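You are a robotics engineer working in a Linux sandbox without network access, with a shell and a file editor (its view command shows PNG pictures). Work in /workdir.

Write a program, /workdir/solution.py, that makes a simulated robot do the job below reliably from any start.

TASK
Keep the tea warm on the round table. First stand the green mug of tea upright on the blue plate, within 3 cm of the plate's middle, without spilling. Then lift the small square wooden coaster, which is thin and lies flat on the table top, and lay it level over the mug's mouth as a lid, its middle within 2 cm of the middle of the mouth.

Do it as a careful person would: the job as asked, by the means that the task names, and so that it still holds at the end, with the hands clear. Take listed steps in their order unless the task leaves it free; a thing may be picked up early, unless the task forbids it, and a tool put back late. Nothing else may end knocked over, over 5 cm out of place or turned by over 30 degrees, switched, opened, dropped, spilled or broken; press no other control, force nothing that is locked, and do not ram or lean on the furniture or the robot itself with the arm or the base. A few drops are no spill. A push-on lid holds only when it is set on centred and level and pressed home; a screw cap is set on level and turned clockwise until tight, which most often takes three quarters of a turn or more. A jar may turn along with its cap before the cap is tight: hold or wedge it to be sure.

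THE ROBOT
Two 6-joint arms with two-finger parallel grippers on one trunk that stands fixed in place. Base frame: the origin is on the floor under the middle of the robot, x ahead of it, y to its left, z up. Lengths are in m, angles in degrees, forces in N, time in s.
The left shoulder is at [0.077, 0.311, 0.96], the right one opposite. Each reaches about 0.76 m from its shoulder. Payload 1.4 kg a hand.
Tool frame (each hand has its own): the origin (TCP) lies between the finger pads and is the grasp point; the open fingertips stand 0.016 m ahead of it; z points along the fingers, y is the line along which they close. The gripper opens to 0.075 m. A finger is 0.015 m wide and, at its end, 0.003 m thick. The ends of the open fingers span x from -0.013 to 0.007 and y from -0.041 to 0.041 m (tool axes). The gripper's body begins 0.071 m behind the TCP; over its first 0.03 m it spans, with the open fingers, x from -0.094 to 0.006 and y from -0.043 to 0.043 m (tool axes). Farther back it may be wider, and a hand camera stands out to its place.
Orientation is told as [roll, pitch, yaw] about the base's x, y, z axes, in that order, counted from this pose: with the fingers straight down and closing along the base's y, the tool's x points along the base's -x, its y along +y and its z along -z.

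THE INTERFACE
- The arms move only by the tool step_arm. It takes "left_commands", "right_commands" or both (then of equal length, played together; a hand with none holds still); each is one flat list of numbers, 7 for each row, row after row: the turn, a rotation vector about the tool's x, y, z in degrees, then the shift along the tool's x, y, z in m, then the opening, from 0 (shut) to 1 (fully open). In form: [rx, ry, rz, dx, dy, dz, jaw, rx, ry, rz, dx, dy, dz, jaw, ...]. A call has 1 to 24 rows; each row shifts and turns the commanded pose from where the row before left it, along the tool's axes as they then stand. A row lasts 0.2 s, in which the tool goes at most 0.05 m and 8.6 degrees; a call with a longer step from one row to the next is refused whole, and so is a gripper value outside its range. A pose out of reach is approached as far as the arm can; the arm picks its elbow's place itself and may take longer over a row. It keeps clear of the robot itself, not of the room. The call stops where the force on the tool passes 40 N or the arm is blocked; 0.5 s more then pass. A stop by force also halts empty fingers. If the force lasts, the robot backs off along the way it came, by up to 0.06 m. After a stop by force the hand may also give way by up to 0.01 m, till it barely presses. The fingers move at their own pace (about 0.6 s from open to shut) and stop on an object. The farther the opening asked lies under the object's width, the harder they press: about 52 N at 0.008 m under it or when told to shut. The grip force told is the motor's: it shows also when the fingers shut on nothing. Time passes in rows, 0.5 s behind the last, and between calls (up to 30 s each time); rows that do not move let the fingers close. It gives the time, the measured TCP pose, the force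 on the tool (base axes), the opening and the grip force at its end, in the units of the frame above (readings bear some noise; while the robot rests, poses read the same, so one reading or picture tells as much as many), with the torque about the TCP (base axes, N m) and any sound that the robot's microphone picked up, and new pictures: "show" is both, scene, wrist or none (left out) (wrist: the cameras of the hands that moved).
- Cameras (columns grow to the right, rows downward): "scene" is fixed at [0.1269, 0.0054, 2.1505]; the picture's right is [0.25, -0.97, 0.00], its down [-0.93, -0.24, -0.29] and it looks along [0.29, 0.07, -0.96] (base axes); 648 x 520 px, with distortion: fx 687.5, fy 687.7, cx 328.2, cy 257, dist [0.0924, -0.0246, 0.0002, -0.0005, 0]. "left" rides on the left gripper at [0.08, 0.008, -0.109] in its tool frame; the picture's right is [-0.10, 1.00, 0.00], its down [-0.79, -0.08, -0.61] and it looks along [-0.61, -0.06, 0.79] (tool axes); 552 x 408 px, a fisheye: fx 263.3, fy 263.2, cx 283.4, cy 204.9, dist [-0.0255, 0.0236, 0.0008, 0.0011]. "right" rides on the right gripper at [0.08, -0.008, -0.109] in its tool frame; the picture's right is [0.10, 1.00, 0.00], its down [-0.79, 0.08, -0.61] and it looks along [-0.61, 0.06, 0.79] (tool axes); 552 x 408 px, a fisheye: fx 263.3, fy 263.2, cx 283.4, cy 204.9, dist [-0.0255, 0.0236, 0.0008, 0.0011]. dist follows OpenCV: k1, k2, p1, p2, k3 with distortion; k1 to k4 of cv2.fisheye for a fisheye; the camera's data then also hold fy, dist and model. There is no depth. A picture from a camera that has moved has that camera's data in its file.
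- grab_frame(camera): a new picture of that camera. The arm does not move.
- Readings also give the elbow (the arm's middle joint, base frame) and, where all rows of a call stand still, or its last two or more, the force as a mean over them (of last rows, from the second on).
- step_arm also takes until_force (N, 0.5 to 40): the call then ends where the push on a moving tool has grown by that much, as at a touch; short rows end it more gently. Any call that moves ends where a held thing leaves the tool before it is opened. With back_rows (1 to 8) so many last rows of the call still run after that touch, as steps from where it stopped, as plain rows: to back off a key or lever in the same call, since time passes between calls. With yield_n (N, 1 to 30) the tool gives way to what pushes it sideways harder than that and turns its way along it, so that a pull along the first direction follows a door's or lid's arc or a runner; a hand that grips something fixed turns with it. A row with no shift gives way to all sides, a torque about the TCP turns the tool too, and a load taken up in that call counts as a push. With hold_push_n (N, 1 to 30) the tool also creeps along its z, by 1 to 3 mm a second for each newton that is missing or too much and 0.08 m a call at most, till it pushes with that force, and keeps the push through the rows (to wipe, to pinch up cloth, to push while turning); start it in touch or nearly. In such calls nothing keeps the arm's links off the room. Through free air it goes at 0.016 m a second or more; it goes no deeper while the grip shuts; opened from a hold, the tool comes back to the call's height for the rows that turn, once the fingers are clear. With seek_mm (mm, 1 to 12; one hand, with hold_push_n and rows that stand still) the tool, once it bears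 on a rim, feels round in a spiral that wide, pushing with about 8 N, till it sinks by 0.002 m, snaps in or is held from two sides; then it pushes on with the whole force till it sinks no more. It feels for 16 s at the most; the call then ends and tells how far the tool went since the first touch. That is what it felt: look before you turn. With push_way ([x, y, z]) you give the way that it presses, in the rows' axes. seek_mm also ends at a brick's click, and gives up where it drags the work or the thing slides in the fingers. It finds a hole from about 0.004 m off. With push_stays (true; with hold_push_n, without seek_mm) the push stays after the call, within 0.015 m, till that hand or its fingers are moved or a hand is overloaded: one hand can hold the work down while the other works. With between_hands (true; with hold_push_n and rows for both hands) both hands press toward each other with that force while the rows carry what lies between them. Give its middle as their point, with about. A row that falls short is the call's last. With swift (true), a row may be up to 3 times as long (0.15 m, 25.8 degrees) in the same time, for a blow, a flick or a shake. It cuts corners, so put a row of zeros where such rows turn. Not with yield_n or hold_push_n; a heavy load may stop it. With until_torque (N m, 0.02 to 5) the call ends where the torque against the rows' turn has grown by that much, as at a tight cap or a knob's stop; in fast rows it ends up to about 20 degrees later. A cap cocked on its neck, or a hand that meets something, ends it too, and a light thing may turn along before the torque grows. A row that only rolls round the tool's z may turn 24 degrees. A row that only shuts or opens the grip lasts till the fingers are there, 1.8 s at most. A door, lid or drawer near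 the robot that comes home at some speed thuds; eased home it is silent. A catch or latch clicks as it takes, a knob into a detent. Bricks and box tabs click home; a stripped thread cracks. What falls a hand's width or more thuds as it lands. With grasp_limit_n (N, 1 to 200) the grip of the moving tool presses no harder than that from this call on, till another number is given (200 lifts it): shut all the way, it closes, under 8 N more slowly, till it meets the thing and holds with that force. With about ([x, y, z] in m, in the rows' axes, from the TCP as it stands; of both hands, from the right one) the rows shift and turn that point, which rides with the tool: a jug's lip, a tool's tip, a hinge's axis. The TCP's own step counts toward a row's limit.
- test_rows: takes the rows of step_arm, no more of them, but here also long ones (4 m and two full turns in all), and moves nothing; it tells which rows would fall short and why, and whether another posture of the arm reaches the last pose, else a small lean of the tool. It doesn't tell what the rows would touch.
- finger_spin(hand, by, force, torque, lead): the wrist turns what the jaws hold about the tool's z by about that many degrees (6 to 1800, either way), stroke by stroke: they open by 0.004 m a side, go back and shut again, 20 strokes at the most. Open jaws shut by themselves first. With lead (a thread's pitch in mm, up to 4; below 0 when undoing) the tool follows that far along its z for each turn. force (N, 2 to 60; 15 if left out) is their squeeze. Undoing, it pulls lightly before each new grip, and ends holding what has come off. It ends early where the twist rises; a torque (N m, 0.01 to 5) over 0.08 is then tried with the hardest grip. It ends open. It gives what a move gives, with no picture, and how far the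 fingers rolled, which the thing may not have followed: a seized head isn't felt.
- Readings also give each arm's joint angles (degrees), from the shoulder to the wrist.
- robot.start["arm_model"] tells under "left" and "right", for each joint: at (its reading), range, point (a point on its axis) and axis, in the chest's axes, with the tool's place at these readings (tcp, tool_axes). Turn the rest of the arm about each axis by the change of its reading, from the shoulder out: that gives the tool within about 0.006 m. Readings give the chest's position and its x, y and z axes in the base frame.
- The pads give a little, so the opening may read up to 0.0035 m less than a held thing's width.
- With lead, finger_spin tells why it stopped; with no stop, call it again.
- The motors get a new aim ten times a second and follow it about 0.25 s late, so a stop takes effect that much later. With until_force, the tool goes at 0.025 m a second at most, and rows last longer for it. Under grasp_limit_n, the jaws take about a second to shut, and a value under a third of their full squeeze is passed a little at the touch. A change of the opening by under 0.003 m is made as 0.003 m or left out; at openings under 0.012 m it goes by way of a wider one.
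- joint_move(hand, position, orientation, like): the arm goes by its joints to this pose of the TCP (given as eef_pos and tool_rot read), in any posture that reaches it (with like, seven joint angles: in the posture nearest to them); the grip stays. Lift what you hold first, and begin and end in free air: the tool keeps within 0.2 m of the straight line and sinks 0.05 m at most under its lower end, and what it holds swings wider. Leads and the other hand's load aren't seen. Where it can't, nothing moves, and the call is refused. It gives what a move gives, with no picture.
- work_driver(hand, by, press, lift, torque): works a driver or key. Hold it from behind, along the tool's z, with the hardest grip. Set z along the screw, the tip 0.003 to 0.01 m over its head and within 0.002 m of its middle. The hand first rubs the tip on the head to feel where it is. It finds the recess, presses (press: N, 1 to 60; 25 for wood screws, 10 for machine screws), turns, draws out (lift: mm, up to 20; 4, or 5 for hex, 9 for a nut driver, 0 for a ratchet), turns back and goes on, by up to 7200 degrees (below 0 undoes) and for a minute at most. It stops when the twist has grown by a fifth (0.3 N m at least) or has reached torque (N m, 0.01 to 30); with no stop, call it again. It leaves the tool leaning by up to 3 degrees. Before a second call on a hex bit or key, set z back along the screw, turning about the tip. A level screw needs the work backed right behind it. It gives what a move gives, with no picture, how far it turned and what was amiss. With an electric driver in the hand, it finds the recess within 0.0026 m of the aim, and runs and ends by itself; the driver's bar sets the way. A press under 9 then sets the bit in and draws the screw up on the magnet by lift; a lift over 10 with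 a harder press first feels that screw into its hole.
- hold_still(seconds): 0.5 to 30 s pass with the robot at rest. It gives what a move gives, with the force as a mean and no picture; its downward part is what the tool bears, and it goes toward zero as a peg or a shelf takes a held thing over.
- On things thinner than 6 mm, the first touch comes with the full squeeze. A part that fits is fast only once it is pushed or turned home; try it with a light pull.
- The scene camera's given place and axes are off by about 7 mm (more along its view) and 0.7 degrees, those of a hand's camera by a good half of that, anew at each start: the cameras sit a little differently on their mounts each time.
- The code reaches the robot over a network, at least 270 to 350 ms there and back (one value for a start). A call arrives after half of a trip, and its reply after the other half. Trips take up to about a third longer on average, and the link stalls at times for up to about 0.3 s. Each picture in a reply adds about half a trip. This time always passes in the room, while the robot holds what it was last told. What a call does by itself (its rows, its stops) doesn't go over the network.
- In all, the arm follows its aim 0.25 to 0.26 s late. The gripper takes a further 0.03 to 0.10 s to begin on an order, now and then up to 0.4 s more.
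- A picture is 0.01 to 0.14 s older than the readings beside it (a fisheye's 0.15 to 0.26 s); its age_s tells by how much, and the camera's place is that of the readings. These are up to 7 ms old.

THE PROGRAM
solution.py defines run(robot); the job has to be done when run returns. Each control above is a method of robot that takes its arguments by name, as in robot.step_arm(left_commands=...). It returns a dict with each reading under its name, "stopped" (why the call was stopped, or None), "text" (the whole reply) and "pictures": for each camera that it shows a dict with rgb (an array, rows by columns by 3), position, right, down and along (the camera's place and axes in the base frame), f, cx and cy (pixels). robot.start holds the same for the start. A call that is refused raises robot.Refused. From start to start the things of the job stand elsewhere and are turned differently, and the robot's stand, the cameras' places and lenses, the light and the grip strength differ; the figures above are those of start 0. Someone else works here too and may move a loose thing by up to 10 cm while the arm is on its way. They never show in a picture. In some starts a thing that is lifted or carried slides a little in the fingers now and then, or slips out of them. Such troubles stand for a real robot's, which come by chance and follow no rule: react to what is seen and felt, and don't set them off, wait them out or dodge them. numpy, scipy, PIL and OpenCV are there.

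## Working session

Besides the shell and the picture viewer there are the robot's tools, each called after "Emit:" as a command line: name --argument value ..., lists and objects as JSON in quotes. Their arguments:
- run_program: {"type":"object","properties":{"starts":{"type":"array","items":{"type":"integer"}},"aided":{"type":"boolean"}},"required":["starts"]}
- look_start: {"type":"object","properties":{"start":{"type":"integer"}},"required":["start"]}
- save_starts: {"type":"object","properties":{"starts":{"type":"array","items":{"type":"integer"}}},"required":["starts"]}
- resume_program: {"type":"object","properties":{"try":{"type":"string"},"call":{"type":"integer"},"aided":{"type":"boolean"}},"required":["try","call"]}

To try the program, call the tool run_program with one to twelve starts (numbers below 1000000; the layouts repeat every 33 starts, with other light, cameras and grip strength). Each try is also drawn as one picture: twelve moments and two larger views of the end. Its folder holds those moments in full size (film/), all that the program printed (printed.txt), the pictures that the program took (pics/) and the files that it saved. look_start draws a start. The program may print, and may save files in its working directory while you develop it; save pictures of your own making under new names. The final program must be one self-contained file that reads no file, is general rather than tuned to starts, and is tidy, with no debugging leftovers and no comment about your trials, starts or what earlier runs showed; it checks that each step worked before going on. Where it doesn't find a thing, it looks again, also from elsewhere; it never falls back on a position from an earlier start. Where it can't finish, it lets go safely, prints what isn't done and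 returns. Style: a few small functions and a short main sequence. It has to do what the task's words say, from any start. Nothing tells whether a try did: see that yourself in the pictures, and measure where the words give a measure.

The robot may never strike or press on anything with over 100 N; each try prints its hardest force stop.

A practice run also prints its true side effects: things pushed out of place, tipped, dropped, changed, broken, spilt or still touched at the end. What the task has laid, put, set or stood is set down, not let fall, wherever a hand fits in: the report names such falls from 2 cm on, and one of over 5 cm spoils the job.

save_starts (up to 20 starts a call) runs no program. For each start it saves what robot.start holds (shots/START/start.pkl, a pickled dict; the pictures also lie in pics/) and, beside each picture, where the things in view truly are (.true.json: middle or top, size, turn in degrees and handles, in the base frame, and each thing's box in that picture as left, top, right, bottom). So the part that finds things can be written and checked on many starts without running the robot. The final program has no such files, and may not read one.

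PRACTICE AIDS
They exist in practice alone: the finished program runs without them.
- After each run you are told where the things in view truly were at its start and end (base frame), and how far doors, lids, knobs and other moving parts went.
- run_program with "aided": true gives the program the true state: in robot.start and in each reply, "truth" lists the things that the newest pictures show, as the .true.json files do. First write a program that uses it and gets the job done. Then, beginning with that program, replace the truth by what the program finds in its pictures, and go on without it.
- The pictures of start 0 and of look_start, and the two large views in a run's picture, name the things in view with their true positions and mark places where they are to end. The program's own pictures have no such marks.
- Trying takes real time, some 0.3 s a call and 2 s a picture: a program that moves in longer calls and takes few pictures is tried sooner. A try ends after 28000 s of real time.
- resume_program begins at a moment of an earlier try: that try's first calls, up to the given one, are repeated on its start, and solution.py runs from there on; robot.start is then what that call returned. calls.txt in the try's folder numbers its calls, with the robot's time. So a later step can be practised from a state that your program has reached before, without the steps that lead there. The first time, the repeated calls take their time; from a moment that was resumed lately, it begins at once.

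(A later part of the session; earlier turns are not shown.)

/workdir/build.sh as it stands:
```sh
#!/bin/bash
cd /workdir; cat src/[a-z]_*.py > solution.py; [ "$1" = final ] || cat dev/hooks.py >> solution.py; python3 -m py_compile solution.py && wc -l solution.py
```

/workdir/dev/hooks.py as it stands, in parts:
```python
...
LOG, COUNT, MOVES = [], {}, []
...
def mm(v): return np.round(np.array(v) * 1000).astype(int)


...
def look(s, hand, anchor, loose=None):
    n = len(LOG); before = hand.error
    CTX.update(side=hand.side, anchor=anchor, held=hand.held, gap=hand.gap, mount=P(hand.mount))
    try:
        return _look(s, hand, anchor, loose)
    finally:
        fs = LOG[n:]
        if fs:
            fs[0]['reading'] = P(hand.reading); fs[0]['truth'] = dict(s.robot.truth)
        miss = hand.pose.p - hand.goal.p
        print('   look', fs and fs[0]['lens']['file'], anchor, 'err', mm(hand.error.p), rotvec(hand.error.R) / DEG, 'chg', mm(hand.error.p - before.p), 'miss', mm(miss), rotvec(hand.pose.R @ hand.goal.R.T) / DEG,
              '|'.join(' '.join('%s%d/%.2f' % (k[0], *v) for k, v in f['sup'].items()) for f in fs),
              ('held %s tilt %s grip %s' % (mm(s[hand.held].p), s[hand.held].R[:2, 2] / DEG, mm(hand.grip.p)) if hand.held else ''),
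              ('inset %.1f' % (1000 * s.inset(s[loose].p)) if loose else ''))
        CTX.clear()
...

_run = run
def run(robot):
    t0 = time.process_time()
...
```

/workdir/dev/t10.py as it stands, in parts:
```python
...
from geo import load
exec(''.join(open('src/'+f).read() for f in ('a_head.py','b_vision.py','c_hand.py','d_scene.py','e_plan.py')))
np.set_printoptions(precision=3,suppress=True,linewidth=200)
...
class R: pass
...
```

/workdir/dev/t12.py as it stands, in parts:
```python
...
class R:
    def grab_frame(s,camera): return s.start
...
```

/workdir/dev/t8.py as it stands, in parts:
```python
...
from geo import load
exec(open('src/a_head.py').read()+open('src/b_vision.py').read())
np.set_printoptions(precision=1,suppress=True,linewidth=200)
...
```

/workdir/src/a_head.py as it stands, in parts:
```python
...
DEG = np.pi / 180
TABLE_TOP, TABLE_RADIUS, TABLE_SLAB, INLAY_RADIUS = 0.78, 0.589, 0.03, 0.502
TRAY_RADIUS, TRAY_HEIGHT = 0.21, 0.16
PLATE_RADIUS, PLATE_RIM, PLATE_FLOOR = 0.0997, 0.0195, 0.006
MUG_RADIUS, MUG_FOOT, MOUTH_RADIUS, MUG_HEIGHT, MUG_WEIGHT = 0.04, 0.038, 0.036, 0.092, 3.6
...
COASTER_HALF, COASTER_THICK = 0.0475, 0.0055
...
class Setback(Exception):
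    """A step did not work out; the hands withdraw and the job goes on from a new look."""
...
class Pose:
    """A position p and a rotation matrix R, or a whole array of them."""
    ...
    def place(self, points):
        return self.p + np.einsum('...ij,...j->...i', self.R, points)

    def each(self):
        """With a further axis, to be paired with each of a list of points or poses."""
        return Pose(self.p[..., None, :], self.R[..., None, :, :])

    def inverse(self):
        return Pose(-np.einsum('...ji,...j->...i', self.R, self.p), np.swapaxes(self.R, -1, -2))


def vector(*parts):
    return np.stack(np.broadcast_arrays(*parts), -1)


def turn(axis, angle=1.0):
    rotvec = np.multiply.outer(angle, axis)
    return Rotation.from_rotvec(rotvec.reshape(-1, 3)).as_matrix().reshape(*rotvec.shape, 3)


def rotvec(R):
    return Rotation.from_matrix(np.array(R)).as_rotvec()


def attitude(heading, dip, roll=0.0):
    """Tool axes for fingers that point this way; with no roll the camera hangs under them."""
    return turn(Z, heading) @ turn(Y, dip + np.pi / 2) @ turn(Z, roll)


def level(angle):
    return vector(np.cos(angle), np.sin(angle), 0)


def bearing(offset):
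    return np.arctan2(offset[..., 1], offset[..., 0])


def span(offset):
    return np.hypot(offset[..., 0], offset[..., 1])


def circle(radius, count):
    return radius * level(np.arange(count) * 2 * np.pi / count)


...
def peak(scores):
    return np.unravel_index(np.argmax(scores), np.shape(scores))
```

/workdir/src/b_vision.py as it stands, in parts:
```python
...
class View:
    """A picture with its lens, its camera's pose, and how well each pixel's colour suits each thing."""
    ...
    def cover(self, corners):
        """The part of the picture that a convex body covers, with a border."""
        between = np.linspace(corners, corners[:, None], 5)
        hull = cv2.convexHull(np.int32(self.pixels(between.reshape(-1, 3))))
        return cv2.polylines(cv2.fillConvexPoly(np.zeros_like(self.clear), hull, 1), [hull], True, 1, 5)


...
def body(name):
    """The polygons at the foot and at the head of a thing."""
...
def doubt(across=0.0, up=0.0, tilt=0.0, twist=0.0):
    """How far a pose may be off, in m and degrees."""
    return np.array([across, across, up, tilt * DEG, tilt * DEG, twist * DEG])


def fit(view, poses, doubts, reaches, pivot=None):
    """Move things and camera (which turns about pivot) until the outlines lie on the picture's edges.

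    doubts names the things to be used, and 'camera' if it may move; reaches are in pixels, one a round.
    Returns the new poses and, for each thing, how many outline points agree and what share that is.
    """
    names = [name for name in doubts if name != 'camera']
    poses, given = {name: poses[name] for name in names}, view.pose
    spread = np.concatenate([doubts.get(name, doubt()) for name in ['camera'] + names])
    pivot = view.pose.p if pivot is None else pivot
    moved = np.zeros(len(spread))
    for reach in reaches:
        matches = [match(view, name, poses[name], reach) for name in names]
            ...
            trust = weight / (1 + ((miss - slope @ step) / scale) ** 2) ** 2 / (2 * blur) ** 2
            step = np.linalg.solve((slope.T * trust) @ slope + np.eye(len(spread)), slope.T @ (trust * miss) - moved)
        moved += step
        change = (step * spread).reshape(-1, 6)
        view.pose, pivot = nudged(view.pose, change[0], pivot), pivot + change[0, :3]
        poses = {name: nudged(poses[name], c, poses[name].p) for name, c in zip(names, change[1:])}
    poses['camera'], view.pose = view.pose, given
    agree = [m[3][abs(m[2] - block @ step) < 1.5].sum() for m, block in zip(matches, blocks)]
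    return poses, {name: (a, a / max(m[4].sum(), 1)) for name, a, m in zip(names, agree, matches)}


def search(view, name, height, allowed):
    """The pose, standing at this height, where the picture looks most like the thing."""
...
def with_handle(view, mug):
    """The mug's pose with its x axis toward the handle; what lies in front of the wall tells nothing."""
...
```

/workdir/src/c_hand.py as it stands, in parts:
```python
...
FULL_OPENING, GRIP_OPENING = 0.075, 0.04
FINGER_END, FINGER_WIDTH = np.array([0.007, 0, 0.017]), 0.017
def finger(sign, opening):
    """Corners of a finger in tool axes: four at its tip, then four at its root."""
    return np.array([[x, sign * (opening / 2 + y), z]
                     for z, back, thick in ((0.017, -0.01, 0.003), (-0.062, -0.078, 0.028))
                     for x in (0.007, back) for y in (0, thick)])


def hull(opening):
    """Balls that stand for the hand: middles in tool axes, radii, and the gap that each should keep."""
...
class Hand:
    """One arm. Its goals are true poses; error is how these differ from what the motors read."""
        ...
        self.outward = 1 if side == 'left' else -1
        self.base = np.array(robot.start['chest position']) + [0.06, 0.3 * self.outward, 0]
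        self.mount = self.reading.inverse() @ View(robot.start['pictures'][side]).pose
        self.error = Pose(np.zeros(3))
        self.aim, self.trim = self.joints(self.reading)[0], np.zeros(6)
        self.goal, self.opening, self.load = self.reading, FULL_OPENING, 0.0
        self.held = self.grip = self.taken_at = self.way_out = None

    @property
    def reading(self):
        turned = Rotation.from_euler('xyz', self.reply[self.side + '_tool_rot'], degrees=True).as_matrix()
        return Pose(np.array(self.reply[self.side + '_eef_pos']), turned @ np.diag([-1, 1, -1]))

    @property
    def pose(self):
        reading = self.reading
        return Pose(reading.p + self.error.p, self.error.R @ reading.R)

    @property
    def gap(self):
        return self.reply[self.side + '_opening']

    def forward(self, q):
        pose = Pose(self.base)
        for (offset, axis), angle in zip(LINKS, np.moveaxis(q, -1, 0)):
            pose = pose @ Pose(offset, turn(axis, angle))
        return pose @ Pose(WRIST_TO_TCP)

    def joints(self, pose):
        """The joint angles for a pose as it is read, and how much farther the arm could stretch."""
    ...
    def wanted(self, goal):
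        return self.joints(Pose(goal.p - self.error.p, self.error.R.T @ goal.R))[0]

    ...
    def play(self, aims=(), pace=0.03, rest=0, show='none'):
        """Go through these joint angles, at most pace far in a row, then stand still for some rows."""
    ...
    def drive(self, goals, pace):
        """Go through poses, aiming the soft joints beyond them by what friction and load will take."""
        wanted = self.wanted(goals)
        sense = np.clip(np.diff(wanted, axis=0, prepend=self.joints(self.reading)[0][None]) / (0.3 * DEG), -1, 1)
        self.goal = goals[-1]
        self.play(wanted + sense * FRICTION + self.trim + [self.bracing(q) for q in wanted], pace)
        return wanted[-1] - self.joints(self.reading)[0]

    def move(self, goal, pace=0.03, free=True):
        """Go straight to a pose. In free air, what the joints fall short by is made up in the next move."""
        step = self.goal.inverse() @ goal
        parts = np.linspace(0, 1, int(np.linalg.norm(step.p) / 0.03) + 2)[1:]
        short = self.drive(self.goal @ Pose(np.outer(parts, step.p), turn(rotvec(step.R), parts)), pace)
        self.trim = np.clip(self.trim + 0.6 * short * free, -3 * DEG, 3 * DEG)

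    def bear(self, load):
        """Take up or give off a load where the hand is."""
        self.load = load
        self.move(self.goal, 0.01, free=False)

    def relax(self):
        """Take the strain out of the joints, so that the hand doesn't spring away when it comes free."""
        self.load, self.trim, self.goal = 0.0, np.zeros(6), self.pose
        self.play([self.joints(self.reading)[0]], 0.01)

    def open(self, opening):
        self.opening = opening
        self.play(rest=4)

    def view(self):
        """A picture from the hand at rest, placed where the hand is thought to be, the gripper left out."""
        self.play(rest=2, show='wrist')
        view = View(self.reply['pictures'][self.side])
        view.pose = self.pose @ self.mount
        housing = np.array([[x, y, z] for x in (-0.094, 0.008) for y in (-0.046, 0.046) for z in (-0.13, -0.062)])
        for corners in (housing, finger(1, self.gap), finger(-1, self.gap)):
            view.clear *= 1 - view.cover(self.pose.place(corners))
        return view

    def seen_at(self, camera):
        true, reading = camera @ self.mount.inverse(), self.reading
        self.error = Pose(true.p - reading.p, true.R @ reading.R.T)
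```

```bash
cd /workdir; cp -r src old/src_016; python3 - <<'E'
import re
def sub(f, a, b, n=1):
    s=open('src/'+f).read(); assert s.count(a)>=1, (f,a); assert n!=1 or s.count(a)==1, (f,a,s.count(a)); open('src/'+f,'w').write(s.replace(a,b))

# ---- head
s=open('src/a_head.py').read()
s=re.sub(r"HANDLE = .*\n", "HANDLE = np.array([[54, 0, 72], [64, 0, 72], [70, 0, 62], [70, 0, 48], [66, 0, 36], [56, 0, 28]]) / 1000\n", s)
s=re.sub(r"OPEN_FINGER = .*\n", """OPEN_FINGER = np.array([[-47.2, 37.5, -45], [-27.8, 37.5, -15], [-5.2, 37.5, 16], [7, 38.5, 18], [7, 41.9, 2],
                        [7, 44.3, -12], [7, 49.6, -25], [7, 55.1, -38], [7, 60.1, -50]]) / 1000
""", s)
open('src/a_head.py','w').write(s)

# ---- vision
sub('b_vision.py', "Returns the new poses and, for each thing, how many outline points agree and what share that is.", "Returns the new poses and each thing's support: how many outline points agree, and how many are in view.")
sub('b_vision.py', "{name: (a, a / max(m[4].sum(), 1)) for name, a, m in zip(names, agree, matches)}", "{name: (a, m[4].sum()) for name, a, m in zip(names, agree, matches)}")

# ---- hand
sub('c_hand.py', """    @property
    def pose(self):
        reading = self.reading
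        return Pose(reading.p + self.error.p, self.error.R @ reading.R)
""", """    @property
    def pose(self):
        return self.true(self.reading)
""")
sub('c_hand.py', """    def forward(self, q):
""", """    def true(self, reading):
        return Pose(reading.p + self.error.p, self.error.R @ reading.R)

    def forward(self, q):
""")
sub('c_hand.py', """    def view(self):
        \"\"\"A picture from the hand at rest, placed where the hand is thought to be, the gripper left out.\"\"\"
        self.play(rest=2, show='wrist')
        view = View(self.reply['pictures'][self.side])
""", """    def picture(self):
        self.play(rest=2, show='wrist')
        return View(self.reply['pictures'][self.side])

    def view(self):
        \"\"\"A picture placed where the hand is thought to be, the gripper left out.\"\"\"
        view = self.picture()
""")
E
cat > src/d_scene.py <<'E'
# ---------------------------------------------------------------- the things on the table

NEAR, FAR = (14, 9, 6, 4, 3, 3), (40, 28, 18, 12, 8, 5, 3, 3)


def shows(support):
    agreeing, in_view = support
    return agreeing > max(8, 0.4 * in_view)


def belies(support):
    agreeing, in_view = support
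    return in_view > 12 and agreeing < 0.4 * in_view


class Scene:
    """Where the things stand. The fixed camera sets the frame; the hands are placed in it by their cameras."""

    def __init__(self, robot):
        self.robot, self.hands = robot, [Hand(robot, side) for side in ('left', 'right')]
        self.things, self.camera, self.lidded = {}, None, False

    def __getitem__(self, name):
        return self.things[name]

    @property
    def carrier(self):
        return next((hand for hand in self.hands if hand.held), None)

    @property
    def held(self):
        return self.carrier and self.carrier.held

    @property
    def plated(self):
        return 'mug' in self.things and self.held != 'mug' and span(self['mug'].p - self['plate'].p) < 0.024

    def inset(self, points):
        """How far inside the table's edge."""
        return TABLE_RADIUS - span(points - self['table'].p)

    def view(self):
        view = View(self.robot.grab_frame(camera='scene')['pictures']['scene'])
        view.pose = self.camera or view.pose
        return view

    def find_table(self, view):
        guess = search(view, 'table', TABLE_TOP, lambda places: places[..., 0] > TABLE_RADIUS + 0.15)
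        poses, support = fit(view, {'table': guess}, {'camera': doubt(up=0.01), 'table': doubt(0.02)}, (12, 8, 5, 3))
        if not shows(support['table']):
            raise Setback("the table isn't found")
        self.things['table'] = poses['table']
        self.camera = view.pose = poses['camera']

    def find(self, view, name, near=None):
        """Look for a thing all over the table, or about a place and at its height; True if it is found."""
        def allowed(places):
            if near is not None:
                return span(places - near) < 0.04
            return (self.inset(places) > 0) & (self.inset(places) < TABLE_RADIUS - TRAY_RADIUS)

        guess = search(view, name, TABLE_TOP if near is None else near[2], allowed)
        if name == 'mug' and span(guess.p - self['plate'].p) < PLATE_RADIUS:
            guess += Z * PLATE_FLOOR
        poses, support = fit(view, {name: guess}, {name: doubt(0.01, twist=5 * (name == 'coaster'))}, (6, 4, 3, 3))
        if shows(support[name]):
            self.things[name] = with_handle(view, poses[name]) if name == 'mug' else poses[name]
        return shows(support[name])

    def survey(self):
        """Find all that is not in a hand: with the fixed camera, or else with the hands' cameras."""
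        view = self.view()
        if 'table' not in self.things:
            self.find_table(view)
        self.lidded = ('mug' in self.things and not self.held and not self.find(view, 'mug')
                       and self.find(view, 'coaster', self['mug'].p + Z * MUG_HEIGHT))
        for name in ('plate',) if self.lidded else ('plate', 'mug', 'coaster'):
            if name == self.held or self.find(view, name):
                continue
            if not any(self.find(self.look(hand, 'table'), name) for hand in self.hands if not hand.held):
                raise Setback(f"the {name} isn't found")
        if self.lidded:
            self.look(min(self.hands, key=lambda hand: span(hand.pose.p - self['mug'].p)), 'plate', loose='mug')

    def look(self, hand, anchor, loose=None):
        """Find where the hand truly is, counted from the anchor thing; the loose thing is placed anew."""
        view = hand.view()
        if hand.held:
            self.things[hand.held] = hand.pose @ hand.grip
        doubts = {name: doubt(0.003, twist=2 * (name == 'coaster')) for name in self.things if name != hand.held}
        doubts[anchor] = doubt()
        if loose:
            doubts[loose] = doubt(0.015, twist=8 * (loose == 'coaster'))
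        target = loose or anchor
        if target != 'coaster' and (hand.held == 'coaster' or self.lidded):
            view.clear *= 1 - view.cover(self['coaster'].place(np.vstack(body('coaster'))))
        fits = [fit(view, self.things, {**doubts, 'camera': doubt(0.005, 0.005, 1, 1) * wide}, reaches, hand.pose.p)
                for wide, reaches in ((1, NEAR), (3, FAR))]
        poses, support = max(fits, key=lambda result: sum(np.sqrt(agreeing) for agreeing, _ in result[1].values()))
        around = sum(agreeing for name, (agreeing, _) in support.items() if name != target or name == 'table')
        if around < 15 or target != 'table' and belies(support[target]):
            raise Setback(f"the {hand.side} hand doesn't see the {target} where it was")
        hand.seen_at(poses['camera'])
        view.pose = poses['camera']
        if loose:
            self.things[loose] = poses[loose]
        if hand.held:
            self.check_grip(hand, view)
        return view

    def check_grip(self, hand, view):
        """See how the held thing sits in the fingers now. The hand's own camera has the coaster edge-on."""
        name = hand.held
        self.things[name] = hand.pose @ hand.grip
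        view, spread = (view, doubt(0.005, 0.005, 4)) if name == 'mug' else (self.view(), doubt(0.01, twist=8))
        fits = [fit(view, self.things, {name: spread}, reaches) for reaches in (NEAR, FAR)]
        poses, support = max(fits, key=lambda result: result[1][name])
        if shows(support[name]):
            self.things[name] = poses[name]
        elif name == 'coaster':
            self.find(view, name, self[name].p)
        hand.grip = hand.pose.inverse() @ self[name]

    def room(self, points, ignore=()):
        """How far these points are from the nearest obstacle, each taken as an upright cylinder."""
        ignore = ('mug', 'handle') if self.held == 'mug' else ignore
        posts = {'table': ('table', Z * 0, TABLE_RADIUS),
                 'tray': ('table', Z * TRAY_HEIGHT, TRAY_RADIUS),
                 'plate': ('plate', Z * PLATE_RIM, PLATE_RADIUS),
                 'mug': ('mug', Z * (MUG_HEIGHT + COASTER_THICK * self.lidded), MUG_RADIUS),
                 'handle': ('mug', vector(0.06, 0, 0.077), 0.016)}
        tops = [(self[name].place(top), radius)
                for post, (name, top, radius) in posts.items() if name in self.things and post not in ignore]
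        gaps = [np.maximum(span(points - top) - radius, points[..., 2] - top[2]) for top, radius in tops]
        return np.min([0.55 - abs(points[..., 1]), *gaps], axis=0)

    def comfort(self, hand, poses, opening=GRIP_OPENING, ignore=()):
        """How well these tool poses suit the arm's joints and the room about the hand: 1 is ample, 0 is none."""
        middles, radii, gaps = hull(opening)
        room = self.room(poses.each().place(middles), ignore)
        ease = hand.ease(poses)
        return np.minimum(ease, ((room - radii) / gaps).min(-1) + 0.05 * ease)


E
```

```text
(no output)
```

```bash
cd /workdir; python3 - <<'E'
def sub(f, a, b, n=1):
    s=open('src/'+f).read(); assert s.count(a)>=1, (f,a); assert n!=1 or s.count(a)==1, (f,a,s.count(a)); open('src/'+f,'w').write(s.replace(a,b))
sub('d_scene.py', """        self.lidded = ('mug' in self.things and not self.held and not self.find(view, 'mug')
                       and self.find(view, 'coaster', self['mug'].p + Z * MUG_HEIGHT))
""", """        if 'mug' in self.things and not self.held:
            self.lidded = self.find(view, 'coaster', self['mug'].p + Z * MUG_HEIGHT)
""")
E
cat > src/e_plan.py <<'E'
# ---------------------------------------------------------------- planning

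HEADINGS = np.arange(-180, 180, 5) * DEG
WALL_DIPS, PINCH_DIPS, LID_DIPS = np.arange(25, 50, 3) * DEG, np.arange(0, 17, 4) * DEG, np.arange(0, 7, 2) * DEG
PAD, PAD_FROM_MIDDLE = np.array([-0.0015, 0, 0.009]), 0.053


def wall_grips():
    """The mug in tool axes, for each dip, when its left or right wall is pinched well above the tea."""
    dip = WALL_DIPS[:, None]
    slant = FINGER_WIDTH * np.sin(dip)
    depth = np.minimum(0.027, (0.04 - slant) * np.tan(dip))
    end = vector((depth / np.tan(dip) - slant) / 2, [0.035, -0.035], MUG_HEIGHT - depth)
    return (Pose(end, attitude(0, dip)) @ Pose(-FINGER_END)).inverse()


def corner_grip(heading, roll):
    """The coaster in tool axes when level fingers pinch its corner; heading 0 runs along its diagonal."""
    pad = vector(1, 1, 0) * PAD_FROM_MIDDLE / np.sqrt(2) + Z * COASTER_THICK / 2
    return (Pose(pad, attitude(225 * DEG + heading, 0, roll)) @ Pose(-PAD)).inverse()


def over(place, grip):
    """Tool poses, one for each heading, that have the gripped thing upright at this place."""
    return Pose(place, turn(Z, HEADINGS)) @ grip.inverse().each()


def wrist_yaw(hand, poses):
    return abs(hand.joints(poses)[0][..., 4])


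def mug_comfort(scene, hand, place, grip, ignore=('mug', 'handle')):
    poses = over(place, grip)
    return np.minimum(scene.comfort(hand, poses, ignore=ignore), hand.ease(poses + Z * 0.05))


def plate_middle(scene):
    return scene['plate'].p + Z * PLATE_FLOOR


def delivery(scene, hand):
    """How well the hand could stand the mug on the plate with each grip."""
    return mug_comfort(scene, hand, plate_middle(scene), wall_grips()).max(-1, keepdims=True)


def plan_mug(scene):
    """The hand and its pose to take the mug; if no hand reaches both mug and plate, one to bring it nearer."""
    poses = over(scene['mug'].p, wall_grips())
    take = np.array([mug_comfort(scene, hand, scene['mug'].p, wall_grips(), ['mug']) for hand in scene.hands])
    put = np.array([delivery(scene, hand) for hand in scene.hands])
    both = np.minimum(take, put)
    scores = both if both.max() > min(0.5, put.max() - 0.3) else take
    turned = np.array([wrist_yaw(hand, poses) for hand in scene.hands])
    side, *choice = peak(np.minimum(scores, 1.5) + WALL_DIPS[:, None, None] - 0.5 * turned)
    if scores[(side, *choice)] < 0:
        raise Setback('the mug or the plate is out of reach')
    return scene.hands[side], poses[tuple(choice)]


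def plan_handover(scene, hand):
    """A free place near the plate from which the mug can be brought on."""
    ring = scene['plate'].p + np.vstack([circle(PLATE_RADIUS + gap, 24) for gap in (0.075, 0.11)])
    free = ((scene.inset(ring) > 0.065) & (span(ring - scene['table'].p) > TRAY_RADIUS + 0.09)
            & (span(ring - scene['coaster'].p) > 0.14))
    if not free.any():
        raise Setback('there is no free place for the mug')
    heir = max(scene.hands, key=lambda other: delivery(scene, other).max())
    return max(ring[free], key=lambda place: min(mug_comfort(scene, h, place, hand.grip).max() for h in (hand, heir)))


def plan_mug_place(scene, hand):
    """Where the held mug goes: on the plate, unless another grip or hand would reach that far better."""
    place = plate_middle(scene)
    best = max(delivery(scene, other).max() for other in scene.hands)
    if mug_comfort(scene, hand, place, hand.grip).max() < min(0.2, best - 0.5):
        place = plan_handover(scene, hand)
    scores = mug_comfort(scene, hand, place, hand.grip) - 0.6 * wrist_yaw(hand, over(place, hand.grip))
    return Pose(place, turn(Z, HEADINGS[scores.argmax()]))


def lid_grip(grip):
    """The point of the held coaster that goes over the mug's axis: a little aside, to let the lower finger in."""
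    tip = grip.inverse().place(finger(1, 0)[[0, 2]])
    nearest = tip[span(tip).argmin()]
    aside = np.clip(MUG_RADIUS + 0.009 - span(nearest), 0, 0.009)
    return grip @ Pose(-aside * level(bearing(nearest)))


def dipped(poses, point, dips):
    """Level tool poses with the fingers tipped down about this point of the tool, once for each dip."""
    pivots = poses.place(point)
    return Pose(pivots, turn(np.cross(Z, poses.R[..., 2]), dips)) @ (poses + -pivots)


def lid_poses(scene, hand, grip):
    """Tool poses that have the held coaster on the mug's rim, and how well they suit."""
    poses = dipped(over(scene['mug'].p + Z * MUG_HEIGHT, lid_grip(grip)), PAD + Z * 0.09, LID_DIPS)
    comfort = np.minimum(scene.comfort(hand, poses), hand.ease(poses + (Z * 0.04 - poses.R[..., 2] * 0.03)))
    return poses, np.minimum(comfort, 1.2) + 0.02 * comfort - 5 * LID_DIPS[:, None]


def pinch_poses(scene, hand, grip, coasters):
    """Tool poses that pinch the corners of these coaster poses, and how well they suit."""
    corners = coasters.each() @ Pose(np.zeros(3), turn(Z, np.arange(4) * 90 * DEG))
    poses = dipped(corners @ grip.inverse(), PAD, PINCH_DIPS)
    back = poses + -0.045 * poses.R[..., 2]
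    comfort = np.min([scene.comfort(hand, poses), hand.ease(back), hand.ease(back + Z * 0.08)], axis=0)
    return poses, np.minimum(comfort, 1.5) - abs(PINCH_DIPS - 8 * DEG)[:, None, None]


def pinch_ways(scene):
    """All ways to hold the coaster by a corner, with how well each could lay it on the mug."""
    grips = [corner_grip(heading * DEG, roll * DEG) for heading in np.arange(-75, 76, 7.5) for roll in (90, -90)]
    ways = [(hand, grip, lid_poses(scene, hand, grip)[1].max()) for hand in scene.hands for grip in grips]
    return [way for way in ways if way[2] > 0]


def plan_pinch(scene):
    """The hand, its pose and its grip to pinch the coaster as it lies, or None if it has to be slid first."""
    best = 0.5, None
    for hand, grip, lay in pinch_ways(scene):
        poses, comfort = pinch_poses(scene, hand, grip, scene['coaster'][None])
        score = min(comfort.max(), lay + 0.3) + 0.1 * (comfort.max() + lay)
        if score > best[0]:
            dip, _, corner = peak(comfort)
            best = score, (hand, poses[dip, 0, corner], poses[0, 0, corner].inverse() @ scene['coaster'])
    return best[1]


def plan_edge(scene):
    """The place on the table's edge to slide the coaster to."""
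    coaster, plate = scene['coaster'], scene['plate'].p
    outward = level(np.arange(130, 231, 2) * DEG)
    corner = abs(outward @ coaster.R).sum(-1) / np.sqrt(2)
    inset = np.clip(PAD_FROM_MIDDLE * corner - 0.023, 0.015, 0.026)
    places = scene['table'].p + outward * (TABLE_RADIUS - inset)[:, None]
    pinches = [np.minimum(pinch_poses(scene, hand, grip, Pose(places, coaster.R))[1].max((0, 2)), lay + 0.3)
               for hand, grip, lay in pinch_ways(scene)]
    passing = span(np.linspace(coaster.p, places, 12)[2:] - plate).min(0) - min(0.135, span(coaster.p - plate) - 0.01)
    clear = np.minimum(passing / 0.02, (span(places - plate) - 0.16) / 0.015)
    scores = np.minimum(np.max([0 * clear, *pinches], axis=0), clear.clip(max=1.3))
    best = np.argmax(scores - 2 * span(places - coaster.p))
    if scores[best] < 0.3:
        raise Setback("no place on the table's edge suits the coaster")
    return places[best]


def plan_press(scene, edge):
    """The hand, and its first pose, to slide the coaster to the edge with a fingertip."""
    inward = (scene['table'].p - edge) / span(scene['table'].p - edge)
    ends = np.array([scene['coaster'].p, edge]) + 0.008 * inward + Z * COASTER_THICK
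    dips = np.arange(35, 71, 5)[:, None, None] * DEG
    rolls = np.arange(-90, 91, 45)[:, None] * DEG
    poses = Pose(ends[:, None, None, None], attitude(HEADINGS, dips, rolls)) @ Pose(-FINGER_END)
    scores = np.array([np.minimum(scene.comfort(hand, poses + Z * 0.01, 0), hand.ease(poses + Z * 0.07)).min(0)
                       for hand in scene.hands])
    turned = np.array([wrist_yaw(hand, poses).max(0) for hand in scene.hands])
    side, *choice = peak(np.minimum(scores, 1) - 0.3 * (abs(rolls) + abs(dips - 60 * DEG) + turned))
    if scores[(side, *choice)] < 0.2:
        raise Setback('the coaster is out of reach')
    return scene.hands[side], poses[(0, *choice)]


E
cat > src/f_steps.py <<'E'
# ---------------------------------------------------------------- the steps

PRESS, CARRY_HEIGHT = 3.5, 0.04
LOOKOUTS = ((0.33, 0.43, 1.03, 20, 58), (0.30, 0.36, 1.12, 30, 75), (0.26, 0.45, 1.0, 35, 60))


def station(hand, x, y, z, heading, dip):
    """A pose on the hand's own side, the fingers turned inward and down by so many degrees."""
    return Pose(vector(x, y * hand.outward, z), attitude(-heading * hand.outward * DEG, dip * DEG))


def travel(scene, hand, goal):
    """Swing to a pose, as high over the things as they call for."""
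    middles, radii, _ = hull(hand.opening)
    if hand.held:
        corners = hand.grip.place(body(hand.held)[0])
        middles, radii = np.vstack([middles, corners]), np.r_[radii, np.zeros(len(corners))]
    ends = Pose(np.array([hand.pose.p, goal.p, goal.p]), np.array([hand.pose.R, goal.R, goal.R]))
    for height in np.arange(TABLE_TOP, TABLE_TOP + 0.26, 0.02):
        stops = ends + np.outer(np.maximum(height - ends.p[:, 2], 0) * [1, 1, 0], Z)
        path = hand.forward(np.linspace(*hand.wanted(stops[:2]), 30)) + hand.error.p
        if (scene.room(path.each().place(middles)) - radii).min() > 0.03:
            break
    hand.trim = np.zeros(6)
    hand.drive(stops, 0.04)


def calibrate(scene, hand):
    """Find how the camera sits on the hand, from the open fingers seen against the table."""
    travel(scene, hand, station(hand, 0.46, 0.22, 1.0, 15, 76))
    view = hand.picture()
    view.pose = hand.mount
    doubts = {'fingers': doubt(), 'camera': doubt(0.004, 0.004, 0.25, 0.25)}
    poses, support = fit(view, {'fingers': Pose(np.zeros(3))}, doubts, NEAR)
    if shows(support['fingers']):
        hand.mount = poses['camera']


def steer(scene, hand, goal, anchor, tolerance, pace=0.02):
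    """Bring the hand, or the thing it holds, to a pose; with an anchor thing, look after each move."""
    for _ in range(5):
        hand.move(goal @ hand.grip.inverse() if hand.held else goal, pace)
        if anchor:
            scene.look(hand, anchor)
        rest = goal.inverse() @ (scene[hand.held] if hand.held else hand.pose)
        miss = max(np.linalg.norm(rest.p), 0.1 * np.linalg.norm(rotvec(rest.R)))
        if miss < tolerance:
            return
    if miss > 2 * tolerance:
        raise Setback(f'the {hand.side} hand stays {miss * 1000:.0f} mm off its goal')


def pinch(hand, name, grip, thickest, weight):
    """Shut the fingers, make sure that the thing is between them, and take its weight."""
    hand.open(0)
    if not 0.001 < hand.gap < thickest:
        raise Setback(f'the fingers have missed the {name}')
    hand.relax()
    hand.held, hand.grip, hand.taken_at = name, grip, hand.reading
    hand.bear(weight)


def lower(hand, drop):
    """Go down gently until the held thing rests."""
    hand.move(hand.pose + -Z * (drop + (0 if hand.load else 0.004)), 0.006, free=False)
    if hand.load:
        hand.bear(0.0)
    hand.way_out = Z * 0.06 if hand.held == 'mug' else -0.06 * hand.pose.R[:, 2]


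def let_go(hand):
    way_out, hand.way_out, hand.held = hand.way_out, None, None
    hand.relax()
    if hand.gap > 0.001:
        hand.open(GRIP_OPENING)
    hand.move(hand.goal + way_out, 0.015, free=False)


def set_down(scene, hand, goal, anchor):
    for height, tolerance in ((0.03, 0.007), (0.012, 0.004)):
        steer(scene, hand, goal + Z * height, anchor, tolerance)
    lower(hand, scene[hand.held].p[2] - goal.p[2])
    scene.look(hand, anchor)
    scene.things[hand.held] = goal
    let_go(hand)


def put_back(scene):
    """Return the held thing to where it was taken."""
    hand = scene.carrier
    place = hand.true(hand.taken_at)
    travel(scene, hand, place + Z * 0.05)
    hand.move(place + Z * 0.012, 0.01)
    lower(hand, hand.pose.p[2] - place.p[2])
    let_go(hand)


def take_mug(scene):
    hand, grasp = plan_mug(scene)
    hand.opening = GRIP_OPENING
    travel(scene, hand, grasp + (Z * 0.08 - 0.04 * grasp.R[:, 2]))
    scene.look(hand, 'mug')
    hand.way_out = Z * 0.06
    steer(scene, hand, grasp + Z * 0.045, 'mug', 0.007)
    steer(scene, hand, grasp, 'mug', 0.004)
    pinch(hand, 'mug', grasp.inverse() @ scene['mug'], 0.02, MUG_WEIGHT)
    steer(scene, hand, scene['mug'] + Z * CARRY_HEIGHT, 'table', 0.008, 0.01)
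    return hand


def move_mug(scene):
    hand = scene.carrier or take_mug(scene)
    goal = plan_mug_place(scene, hand)
    set_down(scene, hand, goal, 'plate' if span(goal.p - scene['plate'].p) < PLATE_RADIUS else 'table')


def slide_coaster(scene):
    """Press on the coaster with a fingertip and draw it, in ever shorter strokes, part way over the edge."""
    edge = plan_edge(scene)
    hand, touch = plan_press(scene, edge)
    hand.opening = 0
    travel(scene, hand, touch + Z * 0.08)
    scene.look(hand, 'coaster')
    hand.way_out = Z * 0.06
    steer(scene, hand, touch + Z * 0.025, 'coaster', 0.006)
    hand.move(touch, 0.01, free=False)
    hand.bear(-PRESS)
    for _ in range(12):
        tip = hand.pose.place(FINGER_END)
        rest = edge - scene['coaster'].p
        if span(rest) < 0.012 and abs(scene.inset(scene['coaster'].p) - scene.inset(edge)) < 0.003:
            break
        if span(tip - scene['coaster'].p) > 0.035:
            raise Setback("the coaster doesn't follow the finger")
        hand.move(hand.goal + rest * min(0.8, 0.06 / span(rest)), 0.012, free=False)
        scene.things['coaster'] += (hand.pose.place(FINGER_END) - tip) * [1, 1, 0]
        scene.look(hand, 'table', loose='coaster')
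    let_go(hand)


def take_coaster(scene):
    hand, grasp, grip = plan_pinch(scene)
    back = -0.04 * grasp.R[:, 2]
    hand.opening = GRIP_OPENING
    travel(scene, hand, grasp + back + Z * 0.1)
    scene.look(hand, 'coaster')
    hand.way_out = back
    steer(scene, hand, grasp + back + Z * 0.05, 'coaster', 0.006)
    steer(scene, hand, grasp + back + Z * 0.002, None, 0.005)
    steer(scene, hand, grasp + Z * 0.002, None, 0.003, 0.01)
    pinch(hand, 'coaster', grip, 0.012, 0.0)
    scene.lidded = False
    hand.move(hand.goal + Z * 0.035, 0.01)
    hand.move(hand.goal + (Z * 0.015 - back * [1, 1, 0]), 0.015)
    scene.look(hand, 'table')
    return hand


def lay_lid(scene):
    hand = scene.carrier or take_coaster(scene)
    poses, comfort = lid_poses(scene, hand, hand.grip)
    rest = poses[peak(comfort)]
    travel(scene, hand, rest + Z * 0.05)
    scene.look(hand, 'mug')
    set_down(scene, hand, rest @ hand.grip, 'mug')
    scene.lidded = True


def withdraw(scene, lookout):
    """Clear the view: empty hands go off the table, a full one back over where it took its thing."""
    for hand in scene.hands:
        if hand.way_out is not None and not hand.held:
            let_go(hand)
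        goal = hand.true(hand.taken_at) + Z * 0.05 if hand.held else station(hand, *lookout)
        if np.linalg.norm(goal.p - hand.goal.p) > 0.001:
            travel(scene, hand, goal)


def next_step(scene):
    """What is to be done next, or None when the job is done."""
    if not scene.plated:
        if scene.lidded:
            raise Setback('the mug has its lid on but stands off the middle of the plate')
        return put_back if scene.held == 'coaster' else move_mug
    if scene.lidded and span(scene['coaster'].p - scene['mug'].p) < 0.017:
        return None
    if scene.held or plan_pinch(scene):
        return lay_lid
    if scene.lidded:
        raise Setback("the lid lies off the middle and can't be taken again")
    return slide_coaster


def give_up(scene):
    if scene.held:
        with suppress(Setback, scene.robot.Refused):
            put_back(scene)
    with suppress(Setback, scene.robot.Refused):
        withdraw(scene, LOOKOUTS[0])
    print('Not done:', 'the lid on the mug.' if scene.plated else 'the mug on the plate, and the lid on the mug.')


def run(robot):
    scene, setbacks = Scene(robot), 0
    for hand in scene.hands:
        with suppress(Setback, robot.Refused):
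            calibrate(scene, hand)
    for _ in range(16):
        try:
            withdraw(scene, LOOKOUTS[setbacks // 2 % len(LOOKOUTS)])
            scene.survey()
            step = next_step(scene)
            if step is None:
                print('Done: the mug stands on the plate with the coaster on it as a lid.')
                return
            step(scene)
        except (Setback, robot.Refused) as trouble:
            setbacks += 1
            print('Setback:', trouble)
    give_up(scene)
E
python3 - <<'E'
s=open('/workdir/dev/hooks.py').read()
s=s.replace("'%s%d/%.2f' % (k[0], *v)","'%s%d/%d' % (k[0], *v)")
s=s.replace("_run = run\n","""_calibrate = calibrate
def calibrate(scene, hand):
    m = hand.mount
    _calibrate(scene, hand)
    print('   CAL', hand.side, mm(hand.mount.p - m.p), rotvec(hand.mount.R @ m.R.T) / DEG, LOG[-1]['sup'])

_run = run
""")
open('/workdir/dev/hooks.py','w').write(s)
E
./build.sh; python3 dev/t10.py
```

```text
1122 solution.py
 0 l[-5 37]>-20 2.8/1.9 | edge [ 0.525 -0.304] m26 d0.03 r[ 0 60  0] 4.7 | r[32 16 90] 2.1 q[29. 57.] > [-25   2] 1.1 q[ 23. -69.] 0.9s
 1 l[ 0 37]>-20 3.0/2.1 | edge [ 0.497 -0.225] m16 d0.05 r[10 60  0] 4.5 | r[46 12 90] 2.0 q[27. 65.] > [-23   0] 1.2 q[ 21. -68.] 0.9s
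 2 l[-5 46]>-20 2.9/2.4 | edge [ 0.536 -0.271] m26 d0.11 r[ 5 55  0] 2.3 | r[44 12 90] 2.2 q[35. 66.] > [-23   2] 1.0 q[ 24. -72.] 0.9s
 3 l[-5 49]>-20 2.9/3.9 | edge [ 0.455 -0.27 ] m26 d0.12 r[10 60  0] 4.2 | r[66 16 90] 1.5 q[126.  73.] > [-15   2] 1.1 q[ 21. -70.] 0.9s
 4 l[-5 49]>-20 2.8/2.1 | edge [ 0.473 -0.254] m26 d0.16 r[10 55  0] 2.5 | r[47 16 90] 2.1 q[44. 67.] > [-20   2] 1.1 q[ 24. -70.] 0.9s
 5 l[-10  40]>-25 2.3/3.1 | edge [ 0.513 -0.286] m26 d0.12 r[ 0 55  0] 2.1 | r[54 16 90] 1.7 q[71. 71.] > [-23   2] 1.0 q[ 21. -72.] 0.9s
 6 l[-5 49]>-20 2.9/3.1 | edge [ 0.448 -0.322] m19 d0.15 r[ 0 60  0] 3.2 | r[40 16 90] 2.1 q[34. 67.] > [-18   0] 1.1 q[ 18. -70.] 0.9s
 7 l[ 0 49]>-20 2.7/4.1 | edge [ 0.462 -0.236] m26 d0.12 r[10 60  0] 3.3 | r[72 16 90] 1.4 q[124.  74.] > [-18   0] 0.9 q[ 17. -75.] 0.9s
 8 l[ 0 49]>-15 2.8/4.1 | edge [ 0.472 -0.253] m26 d0.09 r[10 60  0] 4.2 | r[51 16 90] 2.0 q[46. 68.] > [-15   2] 1.0 q[ 26. -72.] 0.9s
 9 l[-5 49]>-20 2.2/3.2 r[35 25]>25 1.8/1.2 | edge [ 0.534 -0.322] m26 d0.05 r[ 0 60  0] 3.8 | r[31 16 90] 1.7 q[29. 57.] > [-28   0] 1.2 q[ 33. -60.] 1.0s
10 l[-15  34]>-30 3.2/2.1 | edge [ 0.496 -0.301] m26 d0.08 r[ 0 60  0] 3.5 | r[43 16 90] 2.1 q[45. 67.] > [-28   2] 1.0 q[ 19. -71.] 1.0s
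11 l[-10  37]>-30 2.8/2.3 | edge [ 0.483 -0.266] m26 d0.18 r[ 0 50  0] 2.0 | r[67 16 90] 1.4 q[123.  74.] > [-28   2] 1.0 q[ 20. -72.] 0.9s
12 l[-5 46]>-25 3.0/2.4 | edge [ 0.475 -0.326] m16 d0.15 r[ 0 60  0] 2.8 | r[37 16 90] 1.9 q[26. 63.] > [-23   2] 1.1 q[ 24. -71.] 1.1s
13 l[ 0 49]>-15 2.8/2.8 | edge [ 0.505 -0.22 ] m26 d0.14 r[10 55  0] 1.9 | r[56 16 90] 2.1 q[48. 67.] > [-18   0] 1.2 q[ 28. -70.] 1.0s
14 l[ 0 31]>-15 3.0/2.1 | edge [ 0.582 -0.271] m26 d0.06 r[ 5 55  0] 1.9 | r[46  8 90] 2.1 q[30. 67.] > [-20   0] 1.2 q[ 28. -64.] 1.0s
15 l[ 0 43]>-25 2.9/2.0 | edge [ 0.504 -0.27 ] m26 d0.11 r[ 5 60  0] 2.1 | r[59 16 90] 1.5 q[92. 73.] > [-25   2] 1.0 q[ 18. -72.] 1.1s
16 l[ 0 49]>-25 2.7/4.1 | edge [ 0.454 -0.293] m15 d0.07 r[ 5 60  0] 6.1 | r[35 12 90] 1.5 q[22. 66.] > [77  0] 1.2 q[22. 71.] 0.9s
17 l[-10  25]>-25 2.3/1.5 | edge [ 0.543 -0.305] m20 d0.14 r[ 0 50  0] 1.7 | r[41 12 90] 1.7 q[24. 62.] > [-23   0] 1.2 q[ 29. -61.] 1.0s
18 l[-5 49]>-25 3.0/3.8 | edge [ 0.44  -0.233] m26 d0.13 r[10 60  0] 4.1 | r[73 16 90] 1.3 q[124.  73.] > [-18   2] 0.7 q[ 16. -72.] 0.9s
19 r[50 25]>25 1.6/1.7 | edge [ 0.445 -0.302] m25 d0.12 r[ 0 60  0] 4.0 | r[33 16 90] 1.9 q[26. 64.] > [-30   2] 1.1 q[ 20. -69.] 0.9s
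20 l[-10  40]>-20 3.3/2.3 | edge [ 0.484 -0.322] m26 d0.13 r[ 0 60  0] 2.7 | r[39 16 90] 2.0 q[37. 66.] > [-25   0] 1.2 q[ 22. -73.] 1.0s
21 l[-10  37]>-20 3.5/2.1 | edge [ 0.472 -0.304] m26 d0.05 r[ 0 60  0] 6.2 | r[36 12 90] 1.5 q[23. 67.] > [-25   0] 1.2 q[ 19. -70.] 1.0s
22 l[-5 31]>-15 3.0/2.1 | edge [ 0.474 -0.255] m26 d0.12 r[10 60  0] 3.1 | r[47 16 90] 2.2 q[39. 66.] > [-15   0] 1.2 q[ 34. -60.] 1.0s
23 l[-10  25]>-20 2.4/1.5 | edge [ 0.496 -0.253] m26 d0.06 r[10 60  0] 4.5 | r[55 16 90] 1.9 q[52. 69.] > [-13   0] 1.2 q[ 34. -52.] 1.0s
24 l[ 0 31]>-20 2.9/2.0 | edge [ 0.539 -0.235] m26 d0.13 r[10 50  0] 1.7 | l[-17   8 -90] 1.7 q[46. 42.] > [-70   0] 1.2 q[ 34. -60.] 1.1s
25 l[-5 28]>-25 2.5/1.8 | edge [ 0.556 -0.319] m26 d0.10 r[ 0 55  0] 2.0 | r[28 16 90] 1.9 q[26. 52.] > [-28   2] 1.1 q[ 21. -67.] 1.0s
26 l[ 0 40]>-25 2.1/3.1 | edge [ 0.508 -0.291] m17 d0.11 r[ 5 60  0] 2.4 | r[32 16 90] 2.1 q[29. 56.] > [70  0] 1.2 q[31. 61.] 1.0s
27 l[-5 40]>-20 3.2/2.4 | edge [ 0.554 -0.271] m25 d0.11 r[ 5 50  0] 2.1 | r[36 12 90] 1.5 q[22. 57.] > [-25   0] 1.1 q[ 18. -72.] 1.0s
28 l[ 5 49]>-25 2.6/4.2 | edge [ 0.445 -0.201] m26 d0.06 r[15 60  0] 6.0 | r[68 16 90] 1.6 q[70. 72.] > [-15   0] 0.9 q[ 23. -76.] 1.1s
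29 l[-10  25]>-25 2.5/0.9 | edge [ 0.564 -0.338] m26 d0.13 r[-5 45  0] 1.7 | r[21 16 90] 1.7 q[24. 47.] > [-33   2] 1.1 q[ 23. -69.] 1.0s
30 l[-5 40]>-30 2.0/2.4 | edge [ 0.523 -0.304] m26 d0.11 r[ 0 55  0] 2.2 | r[46 16 90] 2.0 q[51. 67.] > [-25   2] 1.0 q[ 19. -72.] 1.0s
31 l[ 0 49]>-10 2.4/3.8 r[40 28]>30 1.7/1.8 | edge [ 0.573 -0.305] m26 d0.11 r[ 5 50  0] 1.9 | r[44  8 90] 1.8 q[25. 67.] > [-20   0] 1.2 q[ 32. -58.] 1.3s
32 l[-10  46]>-25 3.2/2.2 | edge [ 0.456 -0.269] m26 d0.12 r[ 5 60  0] 3.8 | r[59 16 90] 1.4 q[91. 74.] > [-23   2] 1.1 q[ 20. -71.] 1.0s
```

```bash
cd /workdir; python3 - <<'E'
def sub(f, a, b, n=1):
    s=open('src/'+f).read(); assert s.count(a)>=1, (f,a); assert n!=1 or s.count(a)==1, (f,a,s.count(a)); open('src/'+f,'w').write(s.replace(a,b))
sub('f_steps.py', """    hand.trim = np.zeros(6)
    hand.drive(stops, 0.04)""", """    hand.trim, hand.load = np.zeros(6), hand.weight
    hand.drive(stops, 0.04)""")
sub('f_steps.py', "def pinch(hand, name, grip, thickest, weight):", "def pinch(hand, name, grip, thickest):")
sub('f_steps.py', "    hand.bear(weight)\n", "    hand.bear(hand.weight)\n")
sub('f_steps.py', "0.02, MUG_WEIGHT)", "0.02)")
sub('f_steps.py', "0.012, 0.0)", "0.012)")
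sub('f_steps.py', """    lower(hand, scene[hand.held].p[2] - goal.p[2])
    scene.look(hand, anchor)
""", """    for _ in range(3):
        lower(hand, scene[hand.held].p[2] - goal.p[2])
        scene.look(hand, anchor)
        if scene[hand.held].p[2] - goal.p[2] < 0.005:
            break
""")
sub('c_hand.py', """    def true(self, reading):""", """    @property
    def weight(self):
        return MUG_WEIGHT if self.held == 'mug' else 0.0

    def true(self, reading):""")
E
./build.sh
```

```text
1129 solution.py
```

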